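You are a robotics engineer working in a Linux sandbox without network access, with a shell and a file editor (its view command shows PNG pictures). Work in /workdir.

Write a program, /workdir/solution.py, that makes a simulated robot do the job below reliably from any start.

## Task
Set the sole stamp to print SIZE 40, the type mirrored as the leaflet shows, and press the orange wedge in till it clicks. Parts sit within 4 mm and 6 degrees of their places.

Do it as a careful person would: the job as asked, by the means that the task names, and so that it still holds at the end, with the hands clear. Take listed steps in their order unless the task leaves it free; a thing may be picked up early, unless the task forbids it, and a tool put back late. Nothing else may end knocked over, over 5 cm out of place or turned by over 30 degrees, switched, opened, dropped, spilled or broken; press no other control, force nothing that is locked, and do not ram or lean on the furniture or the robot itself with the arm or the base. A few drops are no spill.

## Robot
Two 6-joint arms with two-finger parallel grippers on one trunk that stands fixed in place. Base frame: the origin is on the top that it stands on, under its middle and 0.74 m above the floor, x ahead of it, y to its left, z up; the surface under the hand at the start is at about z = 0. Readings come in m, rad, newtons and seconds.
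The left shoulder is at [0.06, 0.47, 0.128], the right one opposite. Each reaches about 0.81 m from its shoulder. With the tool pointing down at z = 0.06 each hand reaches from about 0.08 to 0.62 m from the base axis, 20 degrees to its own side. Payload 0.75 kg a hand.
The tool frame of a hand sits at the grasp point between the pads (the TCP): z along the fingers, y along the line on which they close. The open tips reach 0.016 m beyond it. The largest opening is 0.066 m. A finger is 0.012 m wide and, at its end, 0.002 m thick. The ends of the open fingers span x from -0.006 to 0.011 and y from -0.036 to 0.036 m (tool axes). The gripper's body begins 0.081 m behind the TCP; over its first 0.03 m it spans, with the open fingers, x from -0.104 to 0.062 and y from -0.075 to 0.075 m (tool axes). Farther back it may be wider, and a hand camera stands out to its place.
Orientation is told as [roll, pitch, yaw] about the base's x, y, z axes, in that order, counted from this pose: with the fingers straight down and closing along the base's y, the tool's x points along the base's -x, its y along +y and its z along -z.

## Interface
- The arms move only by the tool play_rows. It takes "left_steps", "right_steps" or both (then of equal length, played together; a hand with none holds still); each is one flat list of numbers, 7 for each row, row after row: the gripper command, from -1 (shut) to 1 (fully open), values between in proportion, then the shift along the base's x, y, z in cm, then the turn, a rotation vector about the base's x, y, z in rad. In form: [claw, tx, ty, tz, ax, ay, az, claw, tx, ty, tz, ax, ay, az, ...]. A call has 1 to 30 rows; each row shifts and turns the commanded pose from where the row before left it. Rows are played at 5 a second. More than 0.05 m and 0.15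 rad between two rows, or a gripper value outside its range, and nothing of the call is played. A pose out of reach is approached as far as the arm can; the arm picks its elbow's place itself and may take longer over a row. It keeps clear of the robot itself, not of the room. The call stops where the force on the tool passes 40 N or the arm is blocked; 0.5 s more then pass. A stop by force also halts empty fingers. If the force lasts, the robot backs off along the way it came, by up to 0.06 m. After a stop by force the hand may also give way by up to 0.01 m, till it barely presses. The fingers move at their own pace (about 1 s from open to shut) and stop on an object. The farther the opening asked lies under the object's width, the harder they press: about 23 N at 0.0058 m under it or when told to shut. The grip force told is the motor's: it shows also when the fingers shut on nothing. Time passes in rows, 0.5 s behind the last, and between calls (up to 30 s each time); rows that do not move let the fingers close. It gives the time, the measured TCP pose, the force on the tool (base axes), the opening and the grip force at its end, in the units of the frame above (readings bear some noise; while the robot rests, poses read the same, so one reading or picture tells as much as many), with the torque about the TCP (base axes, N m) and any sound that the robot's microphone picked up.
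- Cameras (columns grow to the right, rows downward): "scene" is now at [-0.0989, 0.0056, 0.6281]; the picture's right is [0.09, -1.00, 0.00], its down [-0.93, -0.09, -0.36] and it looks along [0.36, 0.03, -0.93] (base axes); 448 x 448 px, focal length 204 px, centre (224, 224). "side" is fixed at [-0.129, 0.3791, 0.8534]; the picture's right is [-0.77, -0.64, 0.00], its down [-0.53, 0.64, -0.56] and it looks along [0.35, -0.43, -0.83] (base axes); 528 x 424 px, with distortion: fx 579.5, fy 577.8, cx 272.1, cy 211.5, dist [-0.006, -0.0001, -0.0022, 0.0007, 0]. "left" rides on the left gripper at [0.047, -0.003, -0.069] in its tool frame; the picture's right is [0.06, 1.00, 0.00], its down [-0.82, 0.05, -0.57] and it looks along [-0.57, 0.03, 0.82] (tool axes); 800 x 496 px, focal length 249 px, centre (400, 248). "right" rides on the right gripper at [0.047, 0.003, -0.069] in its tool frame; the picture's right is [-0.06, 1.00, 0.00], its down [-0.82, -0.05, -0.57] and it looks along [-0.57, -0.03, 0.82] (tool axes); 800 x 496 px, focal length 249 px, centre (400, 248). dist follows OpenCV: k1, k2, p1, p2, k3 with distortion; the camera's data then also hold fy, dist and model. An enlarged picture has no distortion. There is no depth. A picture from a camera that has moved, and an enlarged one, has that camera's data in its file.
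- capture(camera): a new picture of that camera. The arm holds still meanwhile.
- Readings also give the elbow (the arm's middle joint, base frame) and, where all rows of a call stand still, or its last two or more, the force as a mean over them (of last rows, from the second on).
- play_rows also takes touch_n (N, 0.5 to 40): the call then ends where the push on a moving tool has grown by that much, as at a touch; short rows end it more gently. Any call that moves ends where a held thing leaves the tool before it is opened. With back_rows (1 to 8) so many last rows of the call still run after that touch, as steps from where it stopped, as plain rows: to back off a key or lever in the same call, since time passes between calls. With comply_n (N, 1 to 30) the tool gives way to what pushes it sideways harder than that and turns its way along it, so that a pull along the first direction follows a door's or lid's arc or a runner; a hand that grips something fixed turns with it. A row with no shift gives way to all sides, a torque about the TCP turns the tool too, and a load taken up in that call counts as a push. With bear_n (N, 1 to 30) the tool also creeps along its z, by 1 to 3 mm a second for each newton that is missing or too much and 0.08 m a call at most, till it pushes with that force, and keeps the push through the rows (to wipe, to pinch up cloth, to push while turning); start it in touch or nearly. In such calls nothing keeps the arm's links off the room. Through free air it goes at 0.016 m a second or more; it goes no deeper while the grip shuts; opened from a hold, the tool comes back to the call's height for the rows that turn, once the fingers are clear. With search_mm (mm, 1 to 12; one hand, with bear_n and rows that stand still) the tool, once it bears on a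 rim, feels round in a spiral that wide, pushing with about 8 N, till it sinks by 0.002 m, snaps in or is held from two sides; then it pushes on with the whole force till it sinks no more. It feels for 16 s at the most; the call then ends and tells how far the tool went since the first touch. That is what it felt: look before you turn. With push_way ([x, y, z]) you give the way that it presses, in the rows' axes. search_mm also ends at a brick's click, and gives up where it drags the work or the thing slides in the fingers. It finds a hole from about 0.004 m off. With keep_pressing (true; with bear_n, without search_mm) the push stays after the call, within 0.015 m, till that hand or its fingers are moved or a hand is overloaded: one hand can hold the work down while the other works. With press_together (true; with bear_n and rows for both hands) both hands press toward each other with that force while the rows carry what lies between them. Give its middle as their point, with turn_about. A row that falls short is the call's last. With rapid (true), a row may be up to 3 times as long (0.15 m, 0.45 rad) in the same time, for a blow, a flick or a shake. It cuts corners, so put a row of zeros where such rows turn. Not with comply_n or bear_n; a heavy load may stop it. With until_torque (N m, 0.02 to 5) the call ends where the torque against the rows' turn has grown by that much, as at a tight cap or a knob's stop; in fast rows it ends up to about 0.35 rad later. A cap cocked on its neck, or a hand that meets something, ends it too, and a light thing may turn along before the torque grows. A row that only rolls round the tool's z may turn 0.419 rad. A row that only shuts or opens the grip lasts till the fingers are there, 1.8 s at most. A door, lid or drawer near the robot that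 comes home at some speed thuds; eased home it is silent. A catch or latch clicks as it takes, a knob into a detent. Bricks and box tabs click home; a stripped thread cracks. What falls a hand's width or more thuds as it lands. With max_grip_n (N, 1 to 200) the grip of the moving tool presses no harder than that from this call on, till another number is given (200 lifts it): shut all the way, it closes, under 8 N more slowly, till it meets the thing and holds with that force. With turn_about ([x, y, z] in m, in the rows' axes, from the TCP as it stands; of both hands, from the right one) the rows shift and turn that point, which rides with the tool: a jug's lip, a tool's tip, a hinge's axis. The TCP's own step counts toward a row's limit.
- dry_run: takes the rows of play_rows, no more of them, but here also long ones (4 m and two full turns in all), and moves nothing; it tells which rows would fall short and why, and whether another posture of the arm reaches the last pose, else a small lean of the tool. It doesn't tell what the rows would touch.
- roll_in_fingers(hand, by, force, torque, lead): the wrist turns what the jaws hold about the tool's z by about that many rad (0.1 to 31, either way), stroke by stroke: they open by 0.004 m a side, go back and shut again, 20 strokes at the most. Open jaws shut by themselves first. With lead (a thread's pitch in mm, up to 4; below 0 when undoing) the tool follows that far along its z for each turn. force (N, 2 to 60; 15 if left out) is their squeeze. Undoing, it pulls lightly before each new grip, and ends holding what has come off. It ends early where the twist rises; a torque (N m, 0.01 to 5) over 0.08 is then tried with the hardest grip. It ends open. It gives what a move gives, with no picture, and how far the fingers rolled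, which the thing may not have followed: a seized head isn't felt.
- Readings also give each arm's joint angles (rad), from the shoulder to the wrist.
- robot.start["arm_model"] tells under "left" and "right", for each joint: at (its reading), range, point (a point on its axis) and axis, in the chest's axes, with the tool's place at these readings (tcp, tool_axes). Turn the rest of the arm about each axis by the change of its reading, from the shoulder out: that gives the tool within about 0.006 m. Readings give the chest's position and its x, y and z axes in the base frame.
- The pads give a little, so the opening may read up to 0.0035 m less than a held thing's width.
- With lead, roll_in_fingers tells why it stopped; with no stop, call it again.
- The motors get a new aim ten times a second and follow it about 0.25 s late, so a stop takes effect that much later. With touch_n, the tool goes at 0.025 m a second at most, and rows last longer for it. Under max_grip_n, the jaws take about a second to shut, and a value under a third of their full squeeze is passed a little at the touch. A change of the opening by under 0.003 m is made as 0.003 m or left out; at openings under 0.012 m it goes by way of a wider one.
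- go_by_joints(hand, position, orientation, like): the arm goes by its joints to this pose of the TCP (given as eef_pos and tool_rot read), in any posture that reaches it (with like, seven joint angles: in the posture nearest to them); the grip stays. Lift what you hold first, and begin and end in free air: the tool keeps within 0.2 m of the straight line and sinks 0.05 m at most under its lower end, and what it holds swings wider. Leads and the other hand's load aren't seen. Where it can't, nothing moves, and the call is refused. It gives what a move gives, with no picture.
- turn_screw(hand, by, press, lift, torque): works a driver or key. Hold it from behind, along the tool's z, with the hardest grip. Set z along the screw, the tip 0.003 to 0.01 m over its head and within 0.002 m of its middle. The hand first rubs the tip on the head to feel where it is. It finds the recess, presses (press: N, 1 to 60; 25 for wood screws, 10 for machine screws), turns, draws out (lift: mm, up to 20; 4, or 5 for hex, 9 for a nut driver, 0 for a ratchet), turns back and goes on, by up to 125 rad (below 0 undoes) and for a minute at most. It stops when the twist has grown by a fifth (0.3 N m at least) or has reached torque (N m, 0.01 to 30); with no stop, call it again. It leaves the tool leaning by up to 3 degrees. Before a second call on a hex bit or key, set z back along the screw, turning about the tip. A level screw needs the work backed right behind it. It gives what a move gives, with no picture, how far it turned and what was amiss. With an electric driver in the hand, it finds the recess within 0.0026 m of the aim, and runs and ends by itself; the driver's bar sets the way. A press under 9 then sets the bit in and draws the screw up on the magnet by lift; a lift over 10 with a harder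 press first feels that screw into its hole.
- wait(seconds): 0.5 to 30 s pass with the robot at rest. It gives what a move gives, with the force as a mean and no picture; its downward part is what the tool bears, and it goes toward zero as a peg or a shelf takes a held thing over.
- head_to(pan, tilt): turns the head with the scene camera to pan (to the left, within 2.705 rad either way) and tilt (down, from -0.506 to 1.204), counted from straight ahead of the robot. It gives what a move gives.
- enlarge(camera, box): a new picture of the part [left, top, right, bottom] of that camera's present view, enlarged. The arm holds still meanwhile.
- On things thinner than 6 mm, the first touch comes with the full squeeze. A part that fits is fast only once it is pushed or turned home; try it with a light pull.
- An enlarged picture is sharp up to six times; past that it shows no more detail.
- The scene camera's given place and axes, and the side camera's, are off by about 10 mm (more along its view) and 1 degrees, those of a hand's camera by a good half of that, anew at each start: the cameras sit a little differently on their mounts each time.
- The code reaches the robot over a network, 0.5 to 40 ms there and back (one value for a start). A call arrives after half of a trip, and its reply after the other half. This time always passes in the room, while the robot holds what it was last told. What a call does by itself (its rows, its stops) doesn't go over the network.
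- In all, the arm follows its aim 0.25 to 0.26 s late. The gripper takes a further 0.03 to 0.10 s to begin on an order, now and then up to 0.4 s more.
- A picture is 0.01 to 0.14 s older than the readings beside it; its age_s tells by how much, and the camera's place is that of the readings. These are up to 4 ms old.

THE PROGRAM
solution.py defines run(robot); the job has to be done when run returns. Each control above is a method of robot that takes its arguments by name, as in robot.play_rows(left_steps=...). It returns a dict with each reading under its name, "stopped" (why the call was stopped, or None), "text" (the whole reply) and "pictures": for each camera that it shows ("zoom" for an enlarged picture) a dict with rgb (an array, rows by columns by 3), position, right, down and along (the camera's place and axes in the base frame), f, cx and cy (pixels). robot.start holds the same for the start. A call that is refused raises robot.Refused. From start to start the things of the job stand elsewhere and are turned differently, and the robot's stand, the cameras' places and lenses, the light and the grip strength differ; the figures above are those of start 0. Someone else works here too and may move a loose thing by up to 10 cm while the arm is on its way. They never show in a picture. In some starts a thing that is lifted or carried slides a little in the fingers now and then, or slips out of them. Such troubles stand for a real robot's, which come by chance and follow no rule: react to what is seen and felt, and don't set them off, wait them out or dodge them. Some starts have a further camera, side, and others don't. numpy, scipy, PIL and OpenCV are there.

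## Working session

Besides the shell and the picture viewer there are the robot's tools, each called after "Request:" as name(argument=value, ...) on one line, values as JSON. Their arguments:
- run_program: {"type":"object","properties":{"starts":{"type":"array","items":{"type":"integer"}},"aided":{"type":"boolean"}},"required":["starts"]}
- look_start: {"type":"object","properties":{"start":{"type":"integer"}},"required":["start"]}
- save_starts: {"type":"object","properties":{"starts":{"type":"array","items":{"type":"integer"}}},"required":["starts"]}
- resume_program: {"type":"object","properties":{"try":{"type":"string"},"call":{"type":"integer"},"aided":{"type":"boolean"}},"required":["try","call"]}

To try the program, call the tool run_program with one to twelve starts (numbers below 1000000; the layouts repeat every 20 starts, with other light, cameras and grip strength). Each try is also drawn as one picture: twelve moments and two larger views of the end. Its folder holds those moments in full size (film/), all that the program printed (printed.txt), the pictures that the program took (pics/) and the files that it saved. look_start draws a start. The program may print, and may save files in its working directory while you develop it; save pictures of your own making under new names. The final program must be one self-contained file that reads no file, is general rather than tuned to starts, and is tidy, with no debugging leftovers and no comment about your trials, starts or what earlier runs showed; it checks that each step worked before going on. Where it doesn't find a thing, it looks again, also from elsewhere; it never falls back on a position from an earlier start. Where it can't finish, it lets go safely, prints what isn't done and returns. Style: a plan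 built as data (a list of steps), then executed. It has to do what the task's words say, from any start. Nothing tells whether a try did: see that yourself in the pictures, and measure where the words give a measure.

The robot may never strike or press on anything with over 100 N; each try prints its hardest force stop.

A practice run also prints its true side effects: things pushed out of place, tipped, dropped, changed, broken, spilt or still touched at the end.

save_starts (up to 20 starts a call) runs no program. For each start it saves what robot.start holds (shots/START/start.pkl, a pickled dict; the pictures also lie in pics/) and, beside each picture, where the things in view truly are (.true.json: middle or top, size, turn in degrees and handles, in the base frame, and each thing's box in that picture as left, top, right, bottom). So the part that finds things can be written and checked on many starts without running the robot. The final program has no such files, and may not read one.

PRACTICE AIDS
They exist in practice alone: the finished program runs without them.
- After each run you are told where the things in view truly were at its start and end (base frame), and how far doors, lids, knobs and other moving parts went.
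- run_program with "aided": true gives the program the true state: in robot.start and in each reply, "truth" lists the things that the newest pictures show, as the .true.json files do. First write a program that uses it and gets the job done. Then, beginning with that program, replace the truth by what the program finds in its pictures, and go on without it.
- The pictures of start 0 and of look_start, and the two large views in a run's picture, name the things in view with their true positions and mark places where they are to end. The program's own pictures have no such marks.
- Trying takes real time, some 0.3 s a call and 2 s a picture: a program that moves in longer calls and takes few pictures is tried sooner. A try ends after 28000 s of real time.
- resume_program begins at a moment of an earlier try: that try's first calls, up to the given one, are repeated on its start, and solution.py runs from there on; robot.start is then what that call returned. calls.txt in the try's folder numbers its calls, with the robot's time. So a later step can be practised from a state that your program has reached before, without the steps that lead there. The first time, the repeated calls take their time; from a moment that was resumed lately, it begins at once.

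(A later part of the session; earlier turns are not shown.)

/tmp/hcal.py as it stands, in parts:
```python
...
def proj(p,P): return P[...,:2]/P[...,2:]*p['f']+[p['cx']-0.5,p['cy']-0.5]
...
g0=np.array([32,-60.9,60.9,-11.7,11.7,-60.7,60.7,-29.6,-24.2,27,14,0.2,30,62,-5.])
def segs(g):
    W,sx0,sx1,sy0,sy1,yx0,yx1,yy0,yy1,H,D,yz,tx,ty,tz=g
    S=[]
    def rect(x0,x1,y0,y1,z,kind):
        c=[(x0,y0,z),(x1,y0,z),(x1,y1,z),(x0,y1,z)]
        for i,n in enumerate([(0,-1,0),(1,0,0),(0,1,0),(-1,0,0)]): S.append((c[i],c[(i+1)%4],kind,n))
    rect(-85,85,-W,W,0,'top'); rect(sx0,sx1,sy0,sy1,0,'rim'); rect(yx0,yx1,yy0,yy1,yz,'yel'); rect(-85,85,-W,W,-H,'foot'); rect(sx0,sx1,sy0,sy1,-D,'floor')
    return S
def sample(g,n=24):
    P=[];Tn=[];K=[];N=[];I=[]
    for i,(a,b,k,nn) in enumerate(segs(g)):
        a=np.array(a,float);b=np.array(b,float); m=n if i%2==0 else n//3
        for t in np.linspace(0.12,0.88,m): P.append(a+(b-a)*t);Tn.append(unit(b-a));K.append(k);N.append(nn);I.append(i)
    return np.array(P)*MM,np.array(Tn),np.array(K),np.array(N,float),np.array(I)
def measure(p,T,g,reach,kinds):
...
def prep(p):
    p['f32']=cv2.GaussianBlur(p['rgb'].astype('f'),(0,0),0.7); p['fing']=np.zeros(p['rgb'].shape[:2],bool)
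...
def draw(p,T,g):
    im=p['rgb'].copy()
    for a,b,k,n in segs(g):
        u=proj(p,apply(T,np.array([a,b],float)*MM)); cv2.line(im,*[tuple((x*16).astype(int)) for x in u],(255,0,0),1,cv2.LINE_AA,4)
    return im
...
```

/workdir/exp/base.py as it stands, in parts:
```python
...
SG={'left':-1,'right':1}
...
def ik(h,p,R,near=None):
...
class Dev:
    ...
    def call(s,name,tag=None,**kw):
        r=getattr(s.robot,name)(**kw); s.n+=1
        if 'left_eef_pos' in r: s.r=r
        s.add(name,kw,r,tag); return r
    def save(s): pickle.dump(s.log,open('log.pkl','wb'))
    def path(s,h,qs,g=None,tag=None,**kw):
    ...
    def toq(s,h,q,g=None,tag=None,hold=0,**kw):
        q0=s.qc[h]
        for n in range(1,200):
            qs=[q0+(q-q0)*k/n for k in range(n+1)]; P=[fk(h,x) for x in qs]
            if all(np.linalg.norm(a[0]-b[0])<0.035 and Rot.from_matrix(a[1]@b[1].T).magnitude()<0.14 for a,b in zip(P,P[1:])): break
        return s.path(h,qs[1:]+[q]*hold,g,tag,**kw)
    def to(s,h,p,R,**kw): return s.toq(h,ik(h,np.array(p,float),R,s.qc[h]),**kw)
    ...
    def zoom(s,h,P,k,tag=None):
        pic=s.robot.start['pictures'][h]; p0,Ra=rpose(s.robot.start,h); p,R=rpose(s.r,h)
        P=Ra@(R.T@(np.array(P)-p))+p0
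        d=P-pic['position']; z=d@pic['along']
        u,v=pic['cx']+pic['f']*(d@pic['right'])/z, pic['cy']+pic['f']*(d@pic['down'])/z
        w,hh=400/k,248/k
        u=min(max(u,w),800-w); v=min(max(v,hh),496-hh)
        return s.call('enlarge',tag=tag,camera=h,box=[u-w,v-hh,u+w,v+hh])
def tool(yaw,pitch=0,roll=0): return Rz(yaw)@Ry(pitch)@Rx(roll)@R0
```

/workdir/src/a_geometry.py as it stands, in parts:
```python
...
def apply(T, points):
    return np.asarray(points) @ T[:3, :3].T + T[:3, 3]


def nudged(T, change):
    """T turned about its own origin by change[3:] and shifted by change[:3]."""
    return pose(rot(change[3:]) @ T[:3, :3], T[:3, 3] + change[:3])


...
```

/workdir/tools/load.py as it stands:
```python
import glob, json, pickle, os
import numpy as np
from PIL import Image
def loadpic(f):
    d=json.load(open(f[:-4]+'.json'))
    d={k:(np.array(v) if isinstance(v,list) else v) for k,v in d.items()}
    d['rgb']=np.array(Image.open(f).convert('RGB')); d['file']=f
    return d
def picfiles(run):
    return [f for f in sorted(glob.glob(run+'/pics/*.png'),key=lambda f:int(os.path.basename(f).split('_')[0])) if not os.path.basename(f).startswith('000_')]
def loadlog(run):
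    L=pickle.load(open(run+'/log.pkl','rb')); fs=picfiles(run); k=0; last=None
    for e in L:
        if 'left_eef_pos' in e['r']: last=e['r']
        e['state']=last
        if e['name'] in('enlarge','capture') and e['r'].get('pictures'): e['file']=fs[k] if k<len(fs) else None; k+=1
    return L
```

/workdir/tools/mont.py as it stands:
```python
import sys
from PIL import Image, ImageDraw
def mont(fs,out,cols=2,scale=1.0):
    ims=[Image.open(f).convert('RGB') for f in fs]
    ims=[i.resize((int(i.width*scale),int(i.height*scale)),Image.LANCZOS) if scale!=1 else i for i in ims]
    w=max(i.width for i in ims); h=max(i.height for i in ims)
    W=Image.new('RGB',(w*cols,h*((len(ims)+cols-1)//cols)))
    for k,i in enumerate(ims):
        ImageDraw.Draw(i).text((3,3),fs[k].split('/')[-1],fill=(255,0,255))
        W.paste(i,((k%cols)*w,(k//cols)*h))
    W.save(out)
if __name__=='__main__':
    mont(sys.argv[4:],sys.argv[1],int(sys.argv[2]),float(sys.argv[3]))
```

View /tmp/a.png

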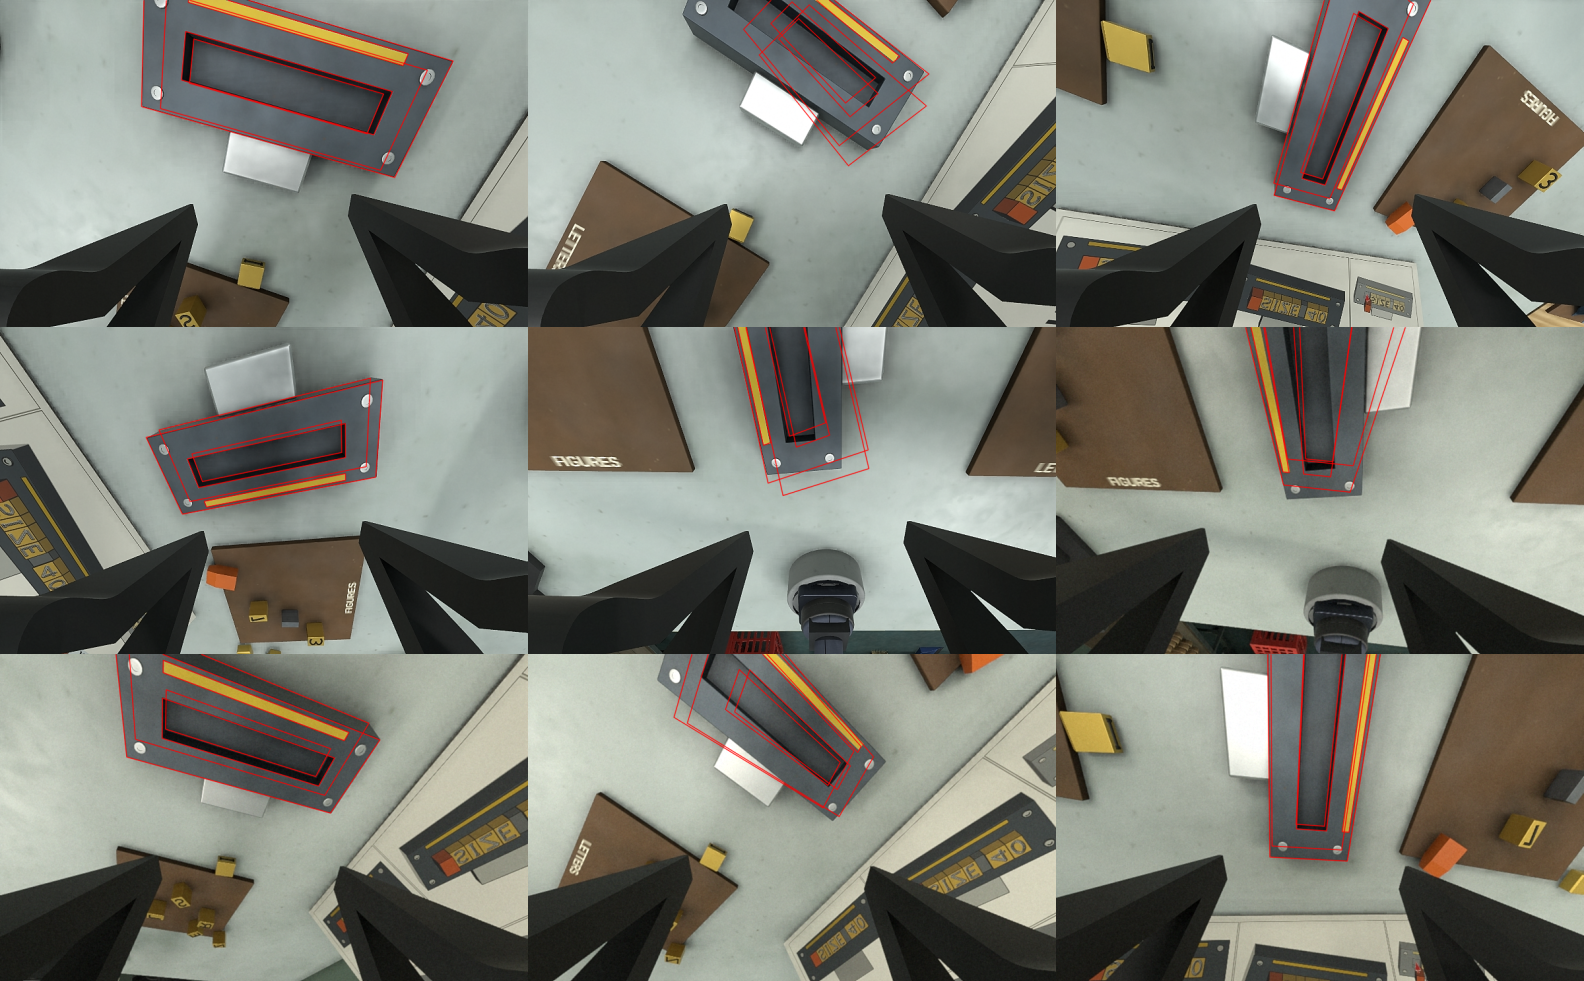

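```bash
cd /workdir; cat > /tmp/a.py <<'EOF'
import sys; sys.path.insert(0,'/tmp')
from hcal import *
from scipy.sparse import lil_matrix
res=[r for run in('runs/005_start0','runs/005_start5') for r in pickle.load(open(run+'/hfit.pkl','rb')) if r['q']>0.81 and r['tag']=='holder']
P=[loadpic(r['file']) for r in res]
for p in P: prep(p)
Ts=[r['T'] for r in res]; g=g0.copy(); free=list(range(12))
for it,reach in enumerate((5,4,3,2,2,2)):
    Ms=[measure(p,T,g,reach,('top','rim','yel','foot','floor')) for p,T in zip(P,Ts)]
    def f(x):
        gg=g.copy(); gg[free]+=x[:12]; S=sample(gg)[0]
        return np.concatenate([np.einsum('ij,ij->i',proj(p,apply(nudged(T,x[12+6*i:18+6*i]*1e-3),S[M[0]]))-M[1][M[0]],M[2][M[0]]) for i,(p,T,M) in enumerate(zip(P,Ts,Ms))])
    r=least_squares(f,np.zeros(12+6*len(P)),loss='cauchy',f_scale=0.4,max_nfev=6)
    g[free]+=r.x[:12]; Ts=[nudged(T,r.x[12+6*i:18+6*i]*1e-3) for i,T in enumerate(Ts)]
    print(dict(zip(names,np.round(g,2).tolist())),np.median(abs(r.fun)))
I=np.concatenate([sample(g)[4][M[0]] for M in Ms])
for i in range(20): print(i,segs(g)[i][2],(I==i).sum(),np.round(np.median(r.fun[I==i]),2),np.round(np.median(abs(r.fun[I==i])),2),end=' | ')
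ims=[cv2.resize(draw(P[i],Ts[i],g),None,fx=1,fy=1) for i in (1,3,8,14)]
Image.fromarray(np.vstack([np.hstack(ims[i:i+2]) for i in(0,2)])).save('/tmp/a.png')
EOF
python3 /tmp/a.py
```

```text
{'W': 31.97, 'sx0': -60.79, 'sx1': 60.66, 'sy0': -11.54, 'sy1': 11.93, 'yx0': -60.27, 'yx1': 60.12, 'yy0': -29.01, 'yy1': -23.73, 'H': 25.74, 'D': 12.77, 'yz': 0.94, 'tx': 30.0, 'ty': 62.0, 'tz': -5.0} 0.13630171197213936
{'W': 31.94, 'sx0': -60.76, 'sx1': 60.66, 'sy0': -11.49, 'sy1': 12.0, 'yx0': -60.21, 'yx1': 60.07, 'yy0': -28.92, 'yy1': -23.64, 'H': 26.01, 'D': 12.74, 'yz': 1.06, 'tx': 30.0, 'ty': 62.0, 'tz': -5.0} 0.1130107497562603
{'W': 31.91, 'sx0': -60.74, 'sx1': 60.67, 'sy0': -11.45, 'sy1': 12.04, 'yx0': -60.2, 'yx1': 60.07, 'yy0': -28.88, 'yy1': -23.61, 'H': 26.32, 'D': 12.71, 'yz': 1.07, 'tx': 30.0, 'ty': 62.0, 'tz': -5.0} 0.11140551098278292
{'W': 31.9, 'sx0': -60.71, 'sx1': 60.69, 'sy0': -11.45, 'sy1': 12.05, 'yx0': -60.18, 'yx1': 60.07, 'yy0': -28.87, 'yy1': -23.6, 'H': 26.37, 'D': 12.68, 'yz': 1.07, 'tx': 30.0, 'ty': 62.0, 'tz': -5.0} 0.11035113801751062
{'W': 31.89, 'sx0': -60.71, 'sx1': 60.7, 'sy0': -11.44, 'sy1': 12.07, 'yx0': -60.16, 'yx1': 60.07, 'yy0': -28.86, 'yy1': -23.59, 'H': 26.46, 'D': 12.68, 'yz': 1.08, 'tx': 30.0, 'ty': 62.0, 'tz': -5.0} 0.1081433197181966
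{'W': 31.89, 'sx0': -60.7, 'sx1': 60.7, 'sy0': -11.44, 'sy1': 12.06, 'yx0': -60.16, 'yx1': 60.08, 'yy0': -28.87, 'yy1': -23.6, 'H': 26.53, 'D': 12.67, 'yz': 1.05, 'tx': 30.0, 'ty': 62.0, 'tz': -5.0} 0.10739218807972227
0 top 559 -0.01 0.08 | 1 top 118 -0.0 0.1 | 2 top 359 -0.03 0.32 | 3 top 178 0.01 0.12 | 4 rim 561 -0.01 0.14 | 5 rim 136 -0.07 0.11 | 6 rim 543 -0.02 0.16 | 7 rim 179 -0.01 0.06 | 8 yel 633 0.02 0.09 | 9 yel 159 -0.0 0.07 | 10 yel 635 0.0 0.07 | 11 yel 200 0.01 0.08 | 12 foot 0 nan nan | 13 foot 0 nan nan | 14 foot 12 0.02 0.08 | 15 foot 0 nan nan | 16 floor 461 0.01 0.11 | 17 floor 116 0.22 0.5 | 18 floor 66 0.23 0.25 | 19 floor 148 0.01 0.28 | 
numpy/_core/fromnumeric.py:3860: RuntimeWarning: Mean of empty slice.
  return _methods._mean(a, axis=axis, dtype=dtype,
numpy/_core/_methods.py:144: RuntimeWarning: invalid value encountered in scalar divide
  ret = ret.dtype.type(ret / rcount)
```

View /tmp/a.png

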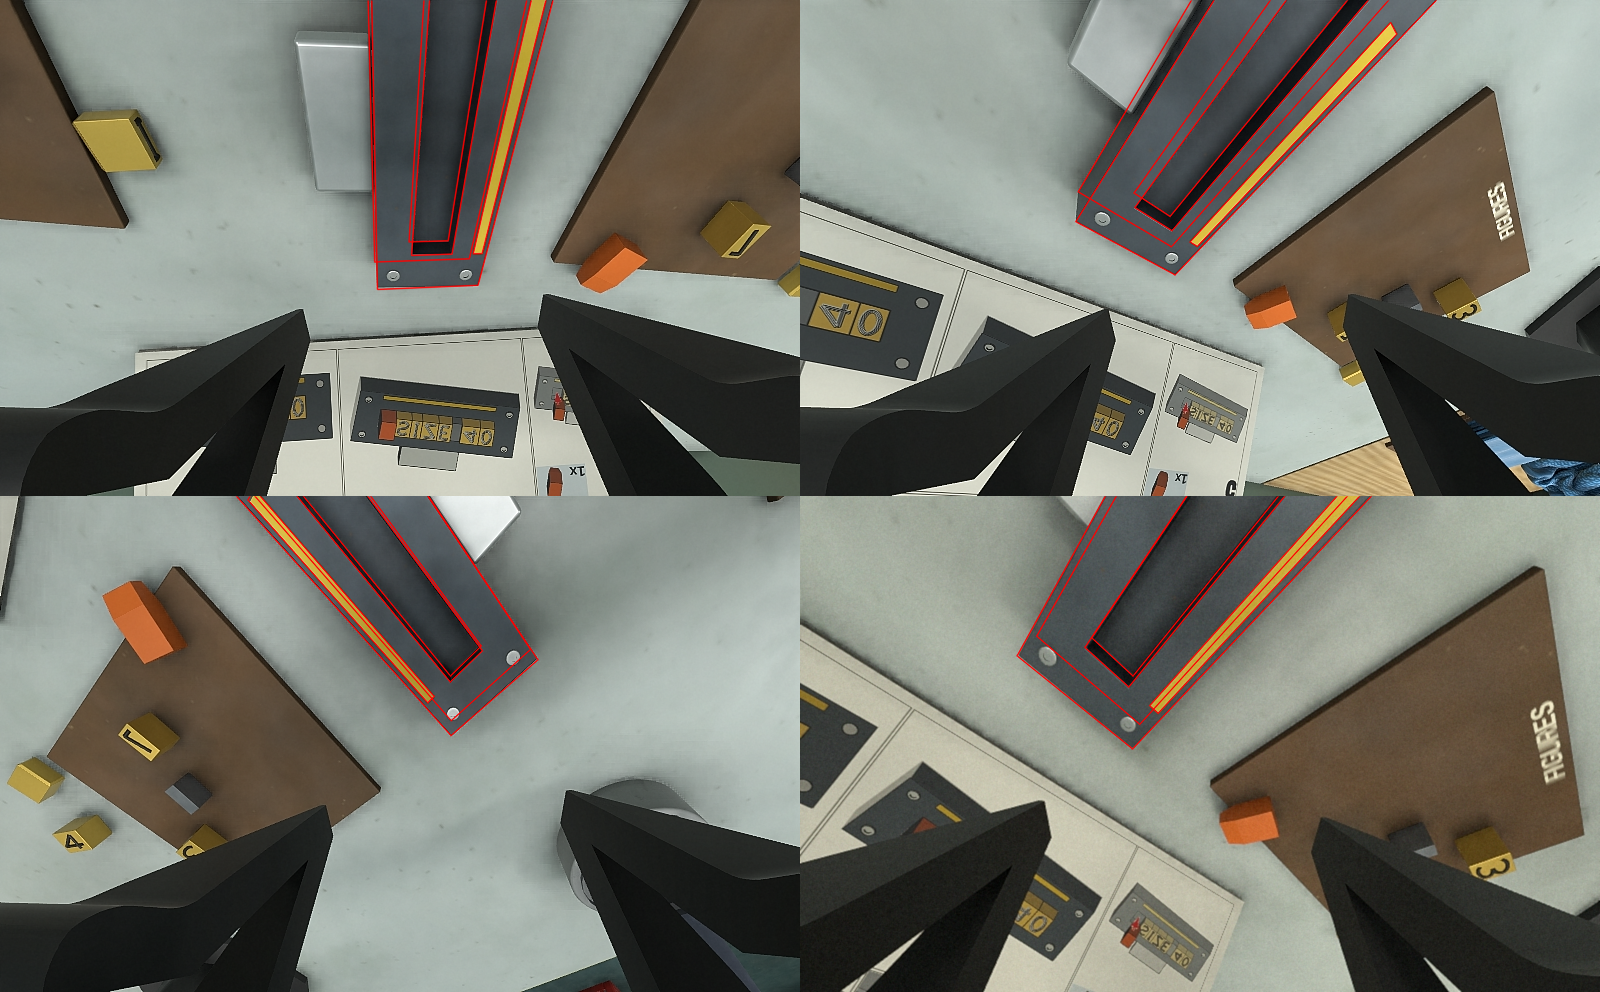

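```bash
cd /workdir; cat > exp/e2.py <<'EOF'
def run(robot):
    D=Dev(robot); rng=np.random.default_rng(0)
    truth={t['name']:t for t in robot.start['truth']}
    D.to('left',(0.22,0.42,0.28),tool(0)); D.to('right',(0.22,-0.42,0.28),tool(0))
    D.call('head_to',pan=0,tilt=1.0)
    pic=D.call('capture',camera='scene',tag='overview')['pictures']['scene']
    def px(P):
        d=np.array(P)-pic['position']; z=d@pic['along']
        return np.array([pic['cx']+pic['f']*(d@pic['right'])/z, pic['cy']+pic['f']*(d@pic['down'])/z])
    c=px((0.36,0,0)); w=pic['f']*0.62
    D.call('enlarge',camera='scene',box=[c[0]-w,c[1]-w,c[0]+w,c[1]+w],tag='wide')
    for x in(0.15,0.37):
        for y in(-0.345,-0.17,0,0.17,0.345):
            c=px((x,y,0)); w=max(pic['f']*0.21,38)
            D.call('enlarge',camera='scene',box=[c[0]-w,c[1]-w,c[0]+w,c[1]+w],tag='tile')
    if CLOSE(truth):
      for h in('right','left'):
        for n,t in truth.items():
            if ('type' in n or 'wedge' in n) and 'holder' not in n and (t['centre'][1]>0)==(h=='left'):
                c=np.array(t['centre'])
                for yaw in(0.6*SG[h],2.2*SG[h]):
                    R=tool(yaw); p=c+(0,0,0.05)+R[:,0]*-0.012; p[2]=0.075
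                    D.toq(h,ik(h,p,R,D.qc[h]),hold=2); D.zoom(h,c,3.5,tag=('piece',n))
        D.to(h,(0.22,-SG[h]*0.42,0.28),tool(0))
    D.save()
def CLOSE(truth): return round(truth['type holder']['yaw']) in(-174,-96,122,65)
EOF
cat exp/base.py exp/e2.py > solution.py
```

```text
(no output)
```

Request:
run_program(starts=[0,1,4,11], aided=true)

```text
start 0: the program ran to its end; ended at 94 s after 65 calls; force stops 0; side effects: none; picture: runs/006_start0/film.png
truly, at the start (base frame, m): type holder middle [0.247, 0.021, 0.014], turned -174.0 degrees; letter z type middle [0.318, -0.286, 0.021], turned -66.0 degrees; letter s type middle [0.232, -0.171, 0.021], turned -139.0 degrees; letter e type middle [0.269, -0.257, 0.021], turned -38.0 degrees; letter i type middle [0.273, -0.114, 0.006], turned -82.0 degrees; figure four type middle [0.272, 0.352, 0.013], turned -26.0 degrees; figure nought type middle [0.317, 0.337, 0.008], turned 158.0 degrees; type spacer middle [0.238, 0.239, 0.02], turned -95.0 degrees; lock wedge middle [0.313, 0.164, 0.016], turned -11.0 degrees; figure seven type middle [0.277, 0.22, 0.021], turned -90.0 degrees; letter r type middle [0.277, -0.22, 0.021], turned -90.0 degrees; figure three type middle [0.205, 0.274, 0.021], turned -90.0 degrees; figure board middle [0.235, 0.22, 0.004], turned -90.0 degrees; letter l type middle [0.205, -0.22, 0.021], turned -90.0 degrees; letter board middle [0.235, -0.22, 0.004], turned -90.0 degrees; stamp leaflet middle [0.499, 0.051, 0.133], turned -81.0 degrees
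truly, at the end (base frame, m): type holder middle [0.247, 0.021, 0.014], turned -174.0 degrees; letter z type middle [0.318, -0.286, 0.021], turned -66.0 degrees; letter s type middle [0.232, -0.171, 0.021], turned -139.0 degrees; letter e type middle [0.269, -0.257, 0.021], turned -38.0 degrees; letter i type middle [0.273, -0.114, 0.006], turned -82.0 degrees; figure four type middle [0.272, 0.352, 0.013], turned -26.0 degrees; figure nought type middle [0.317, 0.337, 0.008], turned 158.0 degrees; type spacer middle [0.238, 0.239, 0.02], turned -95.0 degrees; lock wedge middle [0.313, 0.164, 0.016], turned -11.0 degrees; figure three type middle [0.205, 0.274, 0.021], turned -90.0 degrees; letter l type middle [0.205, -0.22, 0.021], turned -90.0 degrees; figure seven type middle [0.277, 0.22, 0.021], turned -90.0 degrees; letter r type middle [0.277, -0.22, 0.021], turned -90.0 degrees; figure board middle [0.235, 0.22, 0.004], turned -90.0 degrees; letter board middle [0.235, -0.22, 0.004], turned -90.0 degrees; folded blue t-shirt middle [0.204, 0.788, 0.037], turned -89.0 degrees

start 1: the program ran to its end; ended at 96 s after 65 calls; force stops 0; side effects: none; picture: runs/006_start1/film.png
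truly, at the start (base frame, m): type holder middle [0.268, 0.001, 0.014], turned -96.0 degrees; letter z type middle [0.2, -0.1, 0.011], turned 171.0 degrees; letter s type middle [0.16, -0.26, 0.021], turned 177.0 degrees; letter e type middle [0.219, -0.179, 0.021], turned 87.0 degrees; letter i type middle [0.325, -0.342, 0.011], turned 10.0 degrees; figure four type middle [0.198, 0.337, 0.013], turned 10.0 degrees; figure nought type middle [0.302, 0.168, 0.021], turned -45.0 degrees; type spacer middle [0.245, 0.288, 0.02], turned -89.0 degrees; lock wedge middle [0.142, 0.226, 0.014], turned -180.0 degrees; stamp leaflet middle [0.471, -0.075, 0.133], turned -89.0 degrees; letter r type middle [0.277, -0.22, 0.021], turned -90.0 degrees; figure seven type middle [0.277, 0.22, 0.021], turned -90.0 degrees; letter l type middle [0.205, -0.22, 0.021], turned -90.0 degrees; letter board middle [0.235, -0.22, 0.004], turned -90.0 degrees; figure board middle [0.235, 0.22, 0.004], turned -90.0 degrees; figure three type middle [0.205, 0.274, 0.021], turned -90.0 degrees
truly, at the end (base frame, m): type holder middle [0.268, 0.001, 0.014], turned -96.0 degrees; letter z type middle [0.2, -0.1, 0.011], turned 171.0 degrees; letter s type middle [0.16, -0.26, 0.021], turned 177.0 degrees; letter e type middle [0.219, -0.179, 0.021], turned 87.0 degrees; letter i type middle [0.325, -0.342, 0.011], turned 10.0 degrees; figure four type middle [0.198, 0.337, 0.013], turned 10.0 degrees; figure nought type middle [0.302, 0.168, 0.021], turned -45.0 degrees; type spacer middle [0.245, 0.288, 0.02], turned -89.0 degrees; lock wedge middle [0.142, 0.226, 0.014], turned -180.0 degrees; figure three type middle [0.205, 0.274, 0.021], turned -90.0 degrees; figure seven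 type middle [0.277, 0.22, 0.021], turned -90.0 degrees; letter l type middle [0.205, -0.22, 0.021], turned -90.0 degrees; letter r type middle [0.277, -0.22, 0.021], turned -90.0 degrees; figure board middle [0.235, 0.22, 0.004], turned -90.0 degrees; letter board middle [0.235, -0.22, 0.004], turned -90.0 degrees; folded blue t-shirt middle [0.204, 0.788, 0.037], turned -89.0 degrees

start 4: the program ran to its end; ended at 95 s after 65 calls; force stops 0; side effects: none; picture: runs/006_start4/film.png
truly, at the start (base frame, m): type holder middle [0.317, -0.005, 0.014], turned 122.0 degrees; letter z type middle [0.452, -0.222, 0.009], turned 61.0 degrees; letter s type middle [0.416, -0.153, 0.021], turned -64.0 degrees; letter e type middle [0.302, -0.332, 0.007], turned -170.0 degrees; letter i type middle [0.286, -0.142, 0.021], turned -130.0 degrees; figure four type middle [0.305, 0.22, 0.021], turned -90.0 degrees; figure nought type middle [0.264, 0.21, 0.021], turned 61.0 degrees; type spacer middle [0.375, 0.34, 0.012], turned -44.0 degrees; lock wedge middle [0.239, 0.255, 0.012], turned -180.0 degrees; letter l type middle [0.305, -0.22, 0.021], turned -90.0 degrees; letter r type middle [0.377, -0.22, 0.021], turned -90.0 degrees; letter board middle [0.335, -0.22, 0.004], turned -90.0 degrees; figure three type middle [0.305, 0.274, 0.021], turned -90.0 degrees; figure seven type middle [0.377, 0.22, 0.021], turned -90.0 degrees; figure board middle [0.335, 0.22, 0.004], turned -90.0 degrees; stamp leaflet middle [0.591, 0.059, 0.133], turned -79.0 degrees
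truly, at the end (base frame, m): type holder middle [0.317, -0.005, 0.014], turned 122.0 degrees; letter z type middle [0.452, -0.222, 0.009], turned 61.0 degrees; letter s type middle [0.416, -0.153, 0.021], turned -64.0 degrees; letter e type middle [0.302, -0.332, 0.007], turned -170.0 degrees; letter i type middle [0.286, -0.142, 0.021], turned -130.0 degrees; figure four type middle [0.305, 0.22, 0.021], turned -90.0 degrees; figure nought type middle [0.264, 0.21, 0.021], turned 61.0 degrees; type spacer middle [0.375, 0.34, 0.012], turned -44.0 degrees; lock wedge middle [0.239, 0.255, 0.012], turned -180.0 degrees; figure three type middle [0.305, 0.274, 0.021], turned -90.0 degrees; letter l type middle [0.305, -0.22, 0.021], turned -90.0 degrees; figure board middle [0.335, 0.22, 0.004], turned -90.0 degrees; letter board middle [0.335, -0.22, 0.004], turned -90.0 degrees; figure seven type middle [0.377, 0.22, 0.021], turned -90.0 degrees; letter r type middle [0.377, -0.22, 0.021], turned -90.0 degrees

start 11: the program ran to its end; ended at 94 s after 65 calls; force stops 0; side effects: none; picture: runs/006_start11/film.png
truly, at the start (base frame, m): type holder middle [0.21, -0.039, 0.014], turned 65.0 degrees; letter z type middle [0.192, -0.152, 0.011], turned -9.0 degrees; letter s type middle [0.316, -0.3, 0.021], turned 124.0 degrees; letter e type middle [0.217, -0.375, 0.011], turned -82.0 degrees; letter i type middle [0.117, -0.254, 0.011], turned 84.0 degrees; figure four type middle [0.211, 0.284, 0.011], turned -177.0 degrees; figure nought type middle [0.171, 0.168, 0.021], turned -70.0 degrees; type spacer middle [0.23, 0.189, 0.02], turned 95.0 degrees; lock wedge middle [0.332, 0.069, 0.011], turned -34.0 degrees; stamp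 leaflet middle [0.468, -0.058, 0.133], turned -93.0 degrees; figure seven type middle [0.277, 0.17, 0.021], turned -90.0 degrees; figure board middle [0.235, 0.17, 0.004], turned -90.0 degrees; letter r type middle [0.277, -0.27, 0.021], turned -90.0 degrees; letter l type middle [0.205, -0.27, 0.021], turned -90.0 degrees; figure three type middle [0.205, 0.224, 0.021], turned -90.0 degrees; letter board middle [0.235, -0.27, 0.004], turned -90.0 degrees
truly, at the end (base frame, m): type holder middle [0.21, -0.039, 0.014], turned 65.0 degrees; letter z type middle [0.192, -0.152, 0.011], turned -9.0 degrees; letter s type middle [0.316, -0.3, 0.021], turned 124.0 degrees; letter e type middle [0.217, -0.375, 0.011], turned -82.0 degrees; letter i type middle [0.117, -0.254, 0.011], turned 84.0 degrees; figure four type middle [0.211, 0.284, 0.011], turned -177.0 degrees; figure nought type middle [0.171, 0.168, 0.021], turned -70.0 degrees; type spacer middle [0.23, 0.189, 0.02], turned 95.0 degrees; lock wedge middle [0.332, 0.069, 0.011], turned -34.0 degrees; letter l type middle [0.205, -0.27, 0.021], turned -90.0 degrees; letter r type middle [0.277, -0.27, 0.021], turned -90.0 degrees; letter board middle [0.235, -0.27, 0.004], turned -90.0 degrees; figure three type middle [0.205, 0.224, 0.021], turned -90.0 degrees; figure seven type middle [0.277, 0.17, 0.021], turned -90.0 degrees; figure board middle [0.235, 0.17, 0.004], turned -90.0 degrees; folded blue t-shirt middle [0.205, 0.738, 0.037], turned -89.0 degrees
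```

```bash
cd /workdir
cat > /tmp/a.py <<'EOF'
import sys; sys.path.insert(0,'tools')
from load import *
from mont import mont
L=loadlog('runs/006_start4')
mont([e['file'] for e in L if e['tag'] in('overview','wide','tile')],'/tmp/a.png',4,0.9)
import cv2
ims=[]
for run in('runs/006_start1','runs/006_start11'):
  L=loadlog(run)
  for e in L:
    if e['tag'] and e['tag'][0]=='piece':
        im=loadpic(e['file'])['rgb'][:,152:648]; ims.append(cv2.resize(im,(200,200),interpolation=cv2.INTER_AREA))
Image.fromarray(np.vstack([np.hstack(ims[i:i+8]) for i in range(0,48,8)])).save('/tmp/b.png')
EOF
python3 /tmp/a.py
```

```text
(no output)
```

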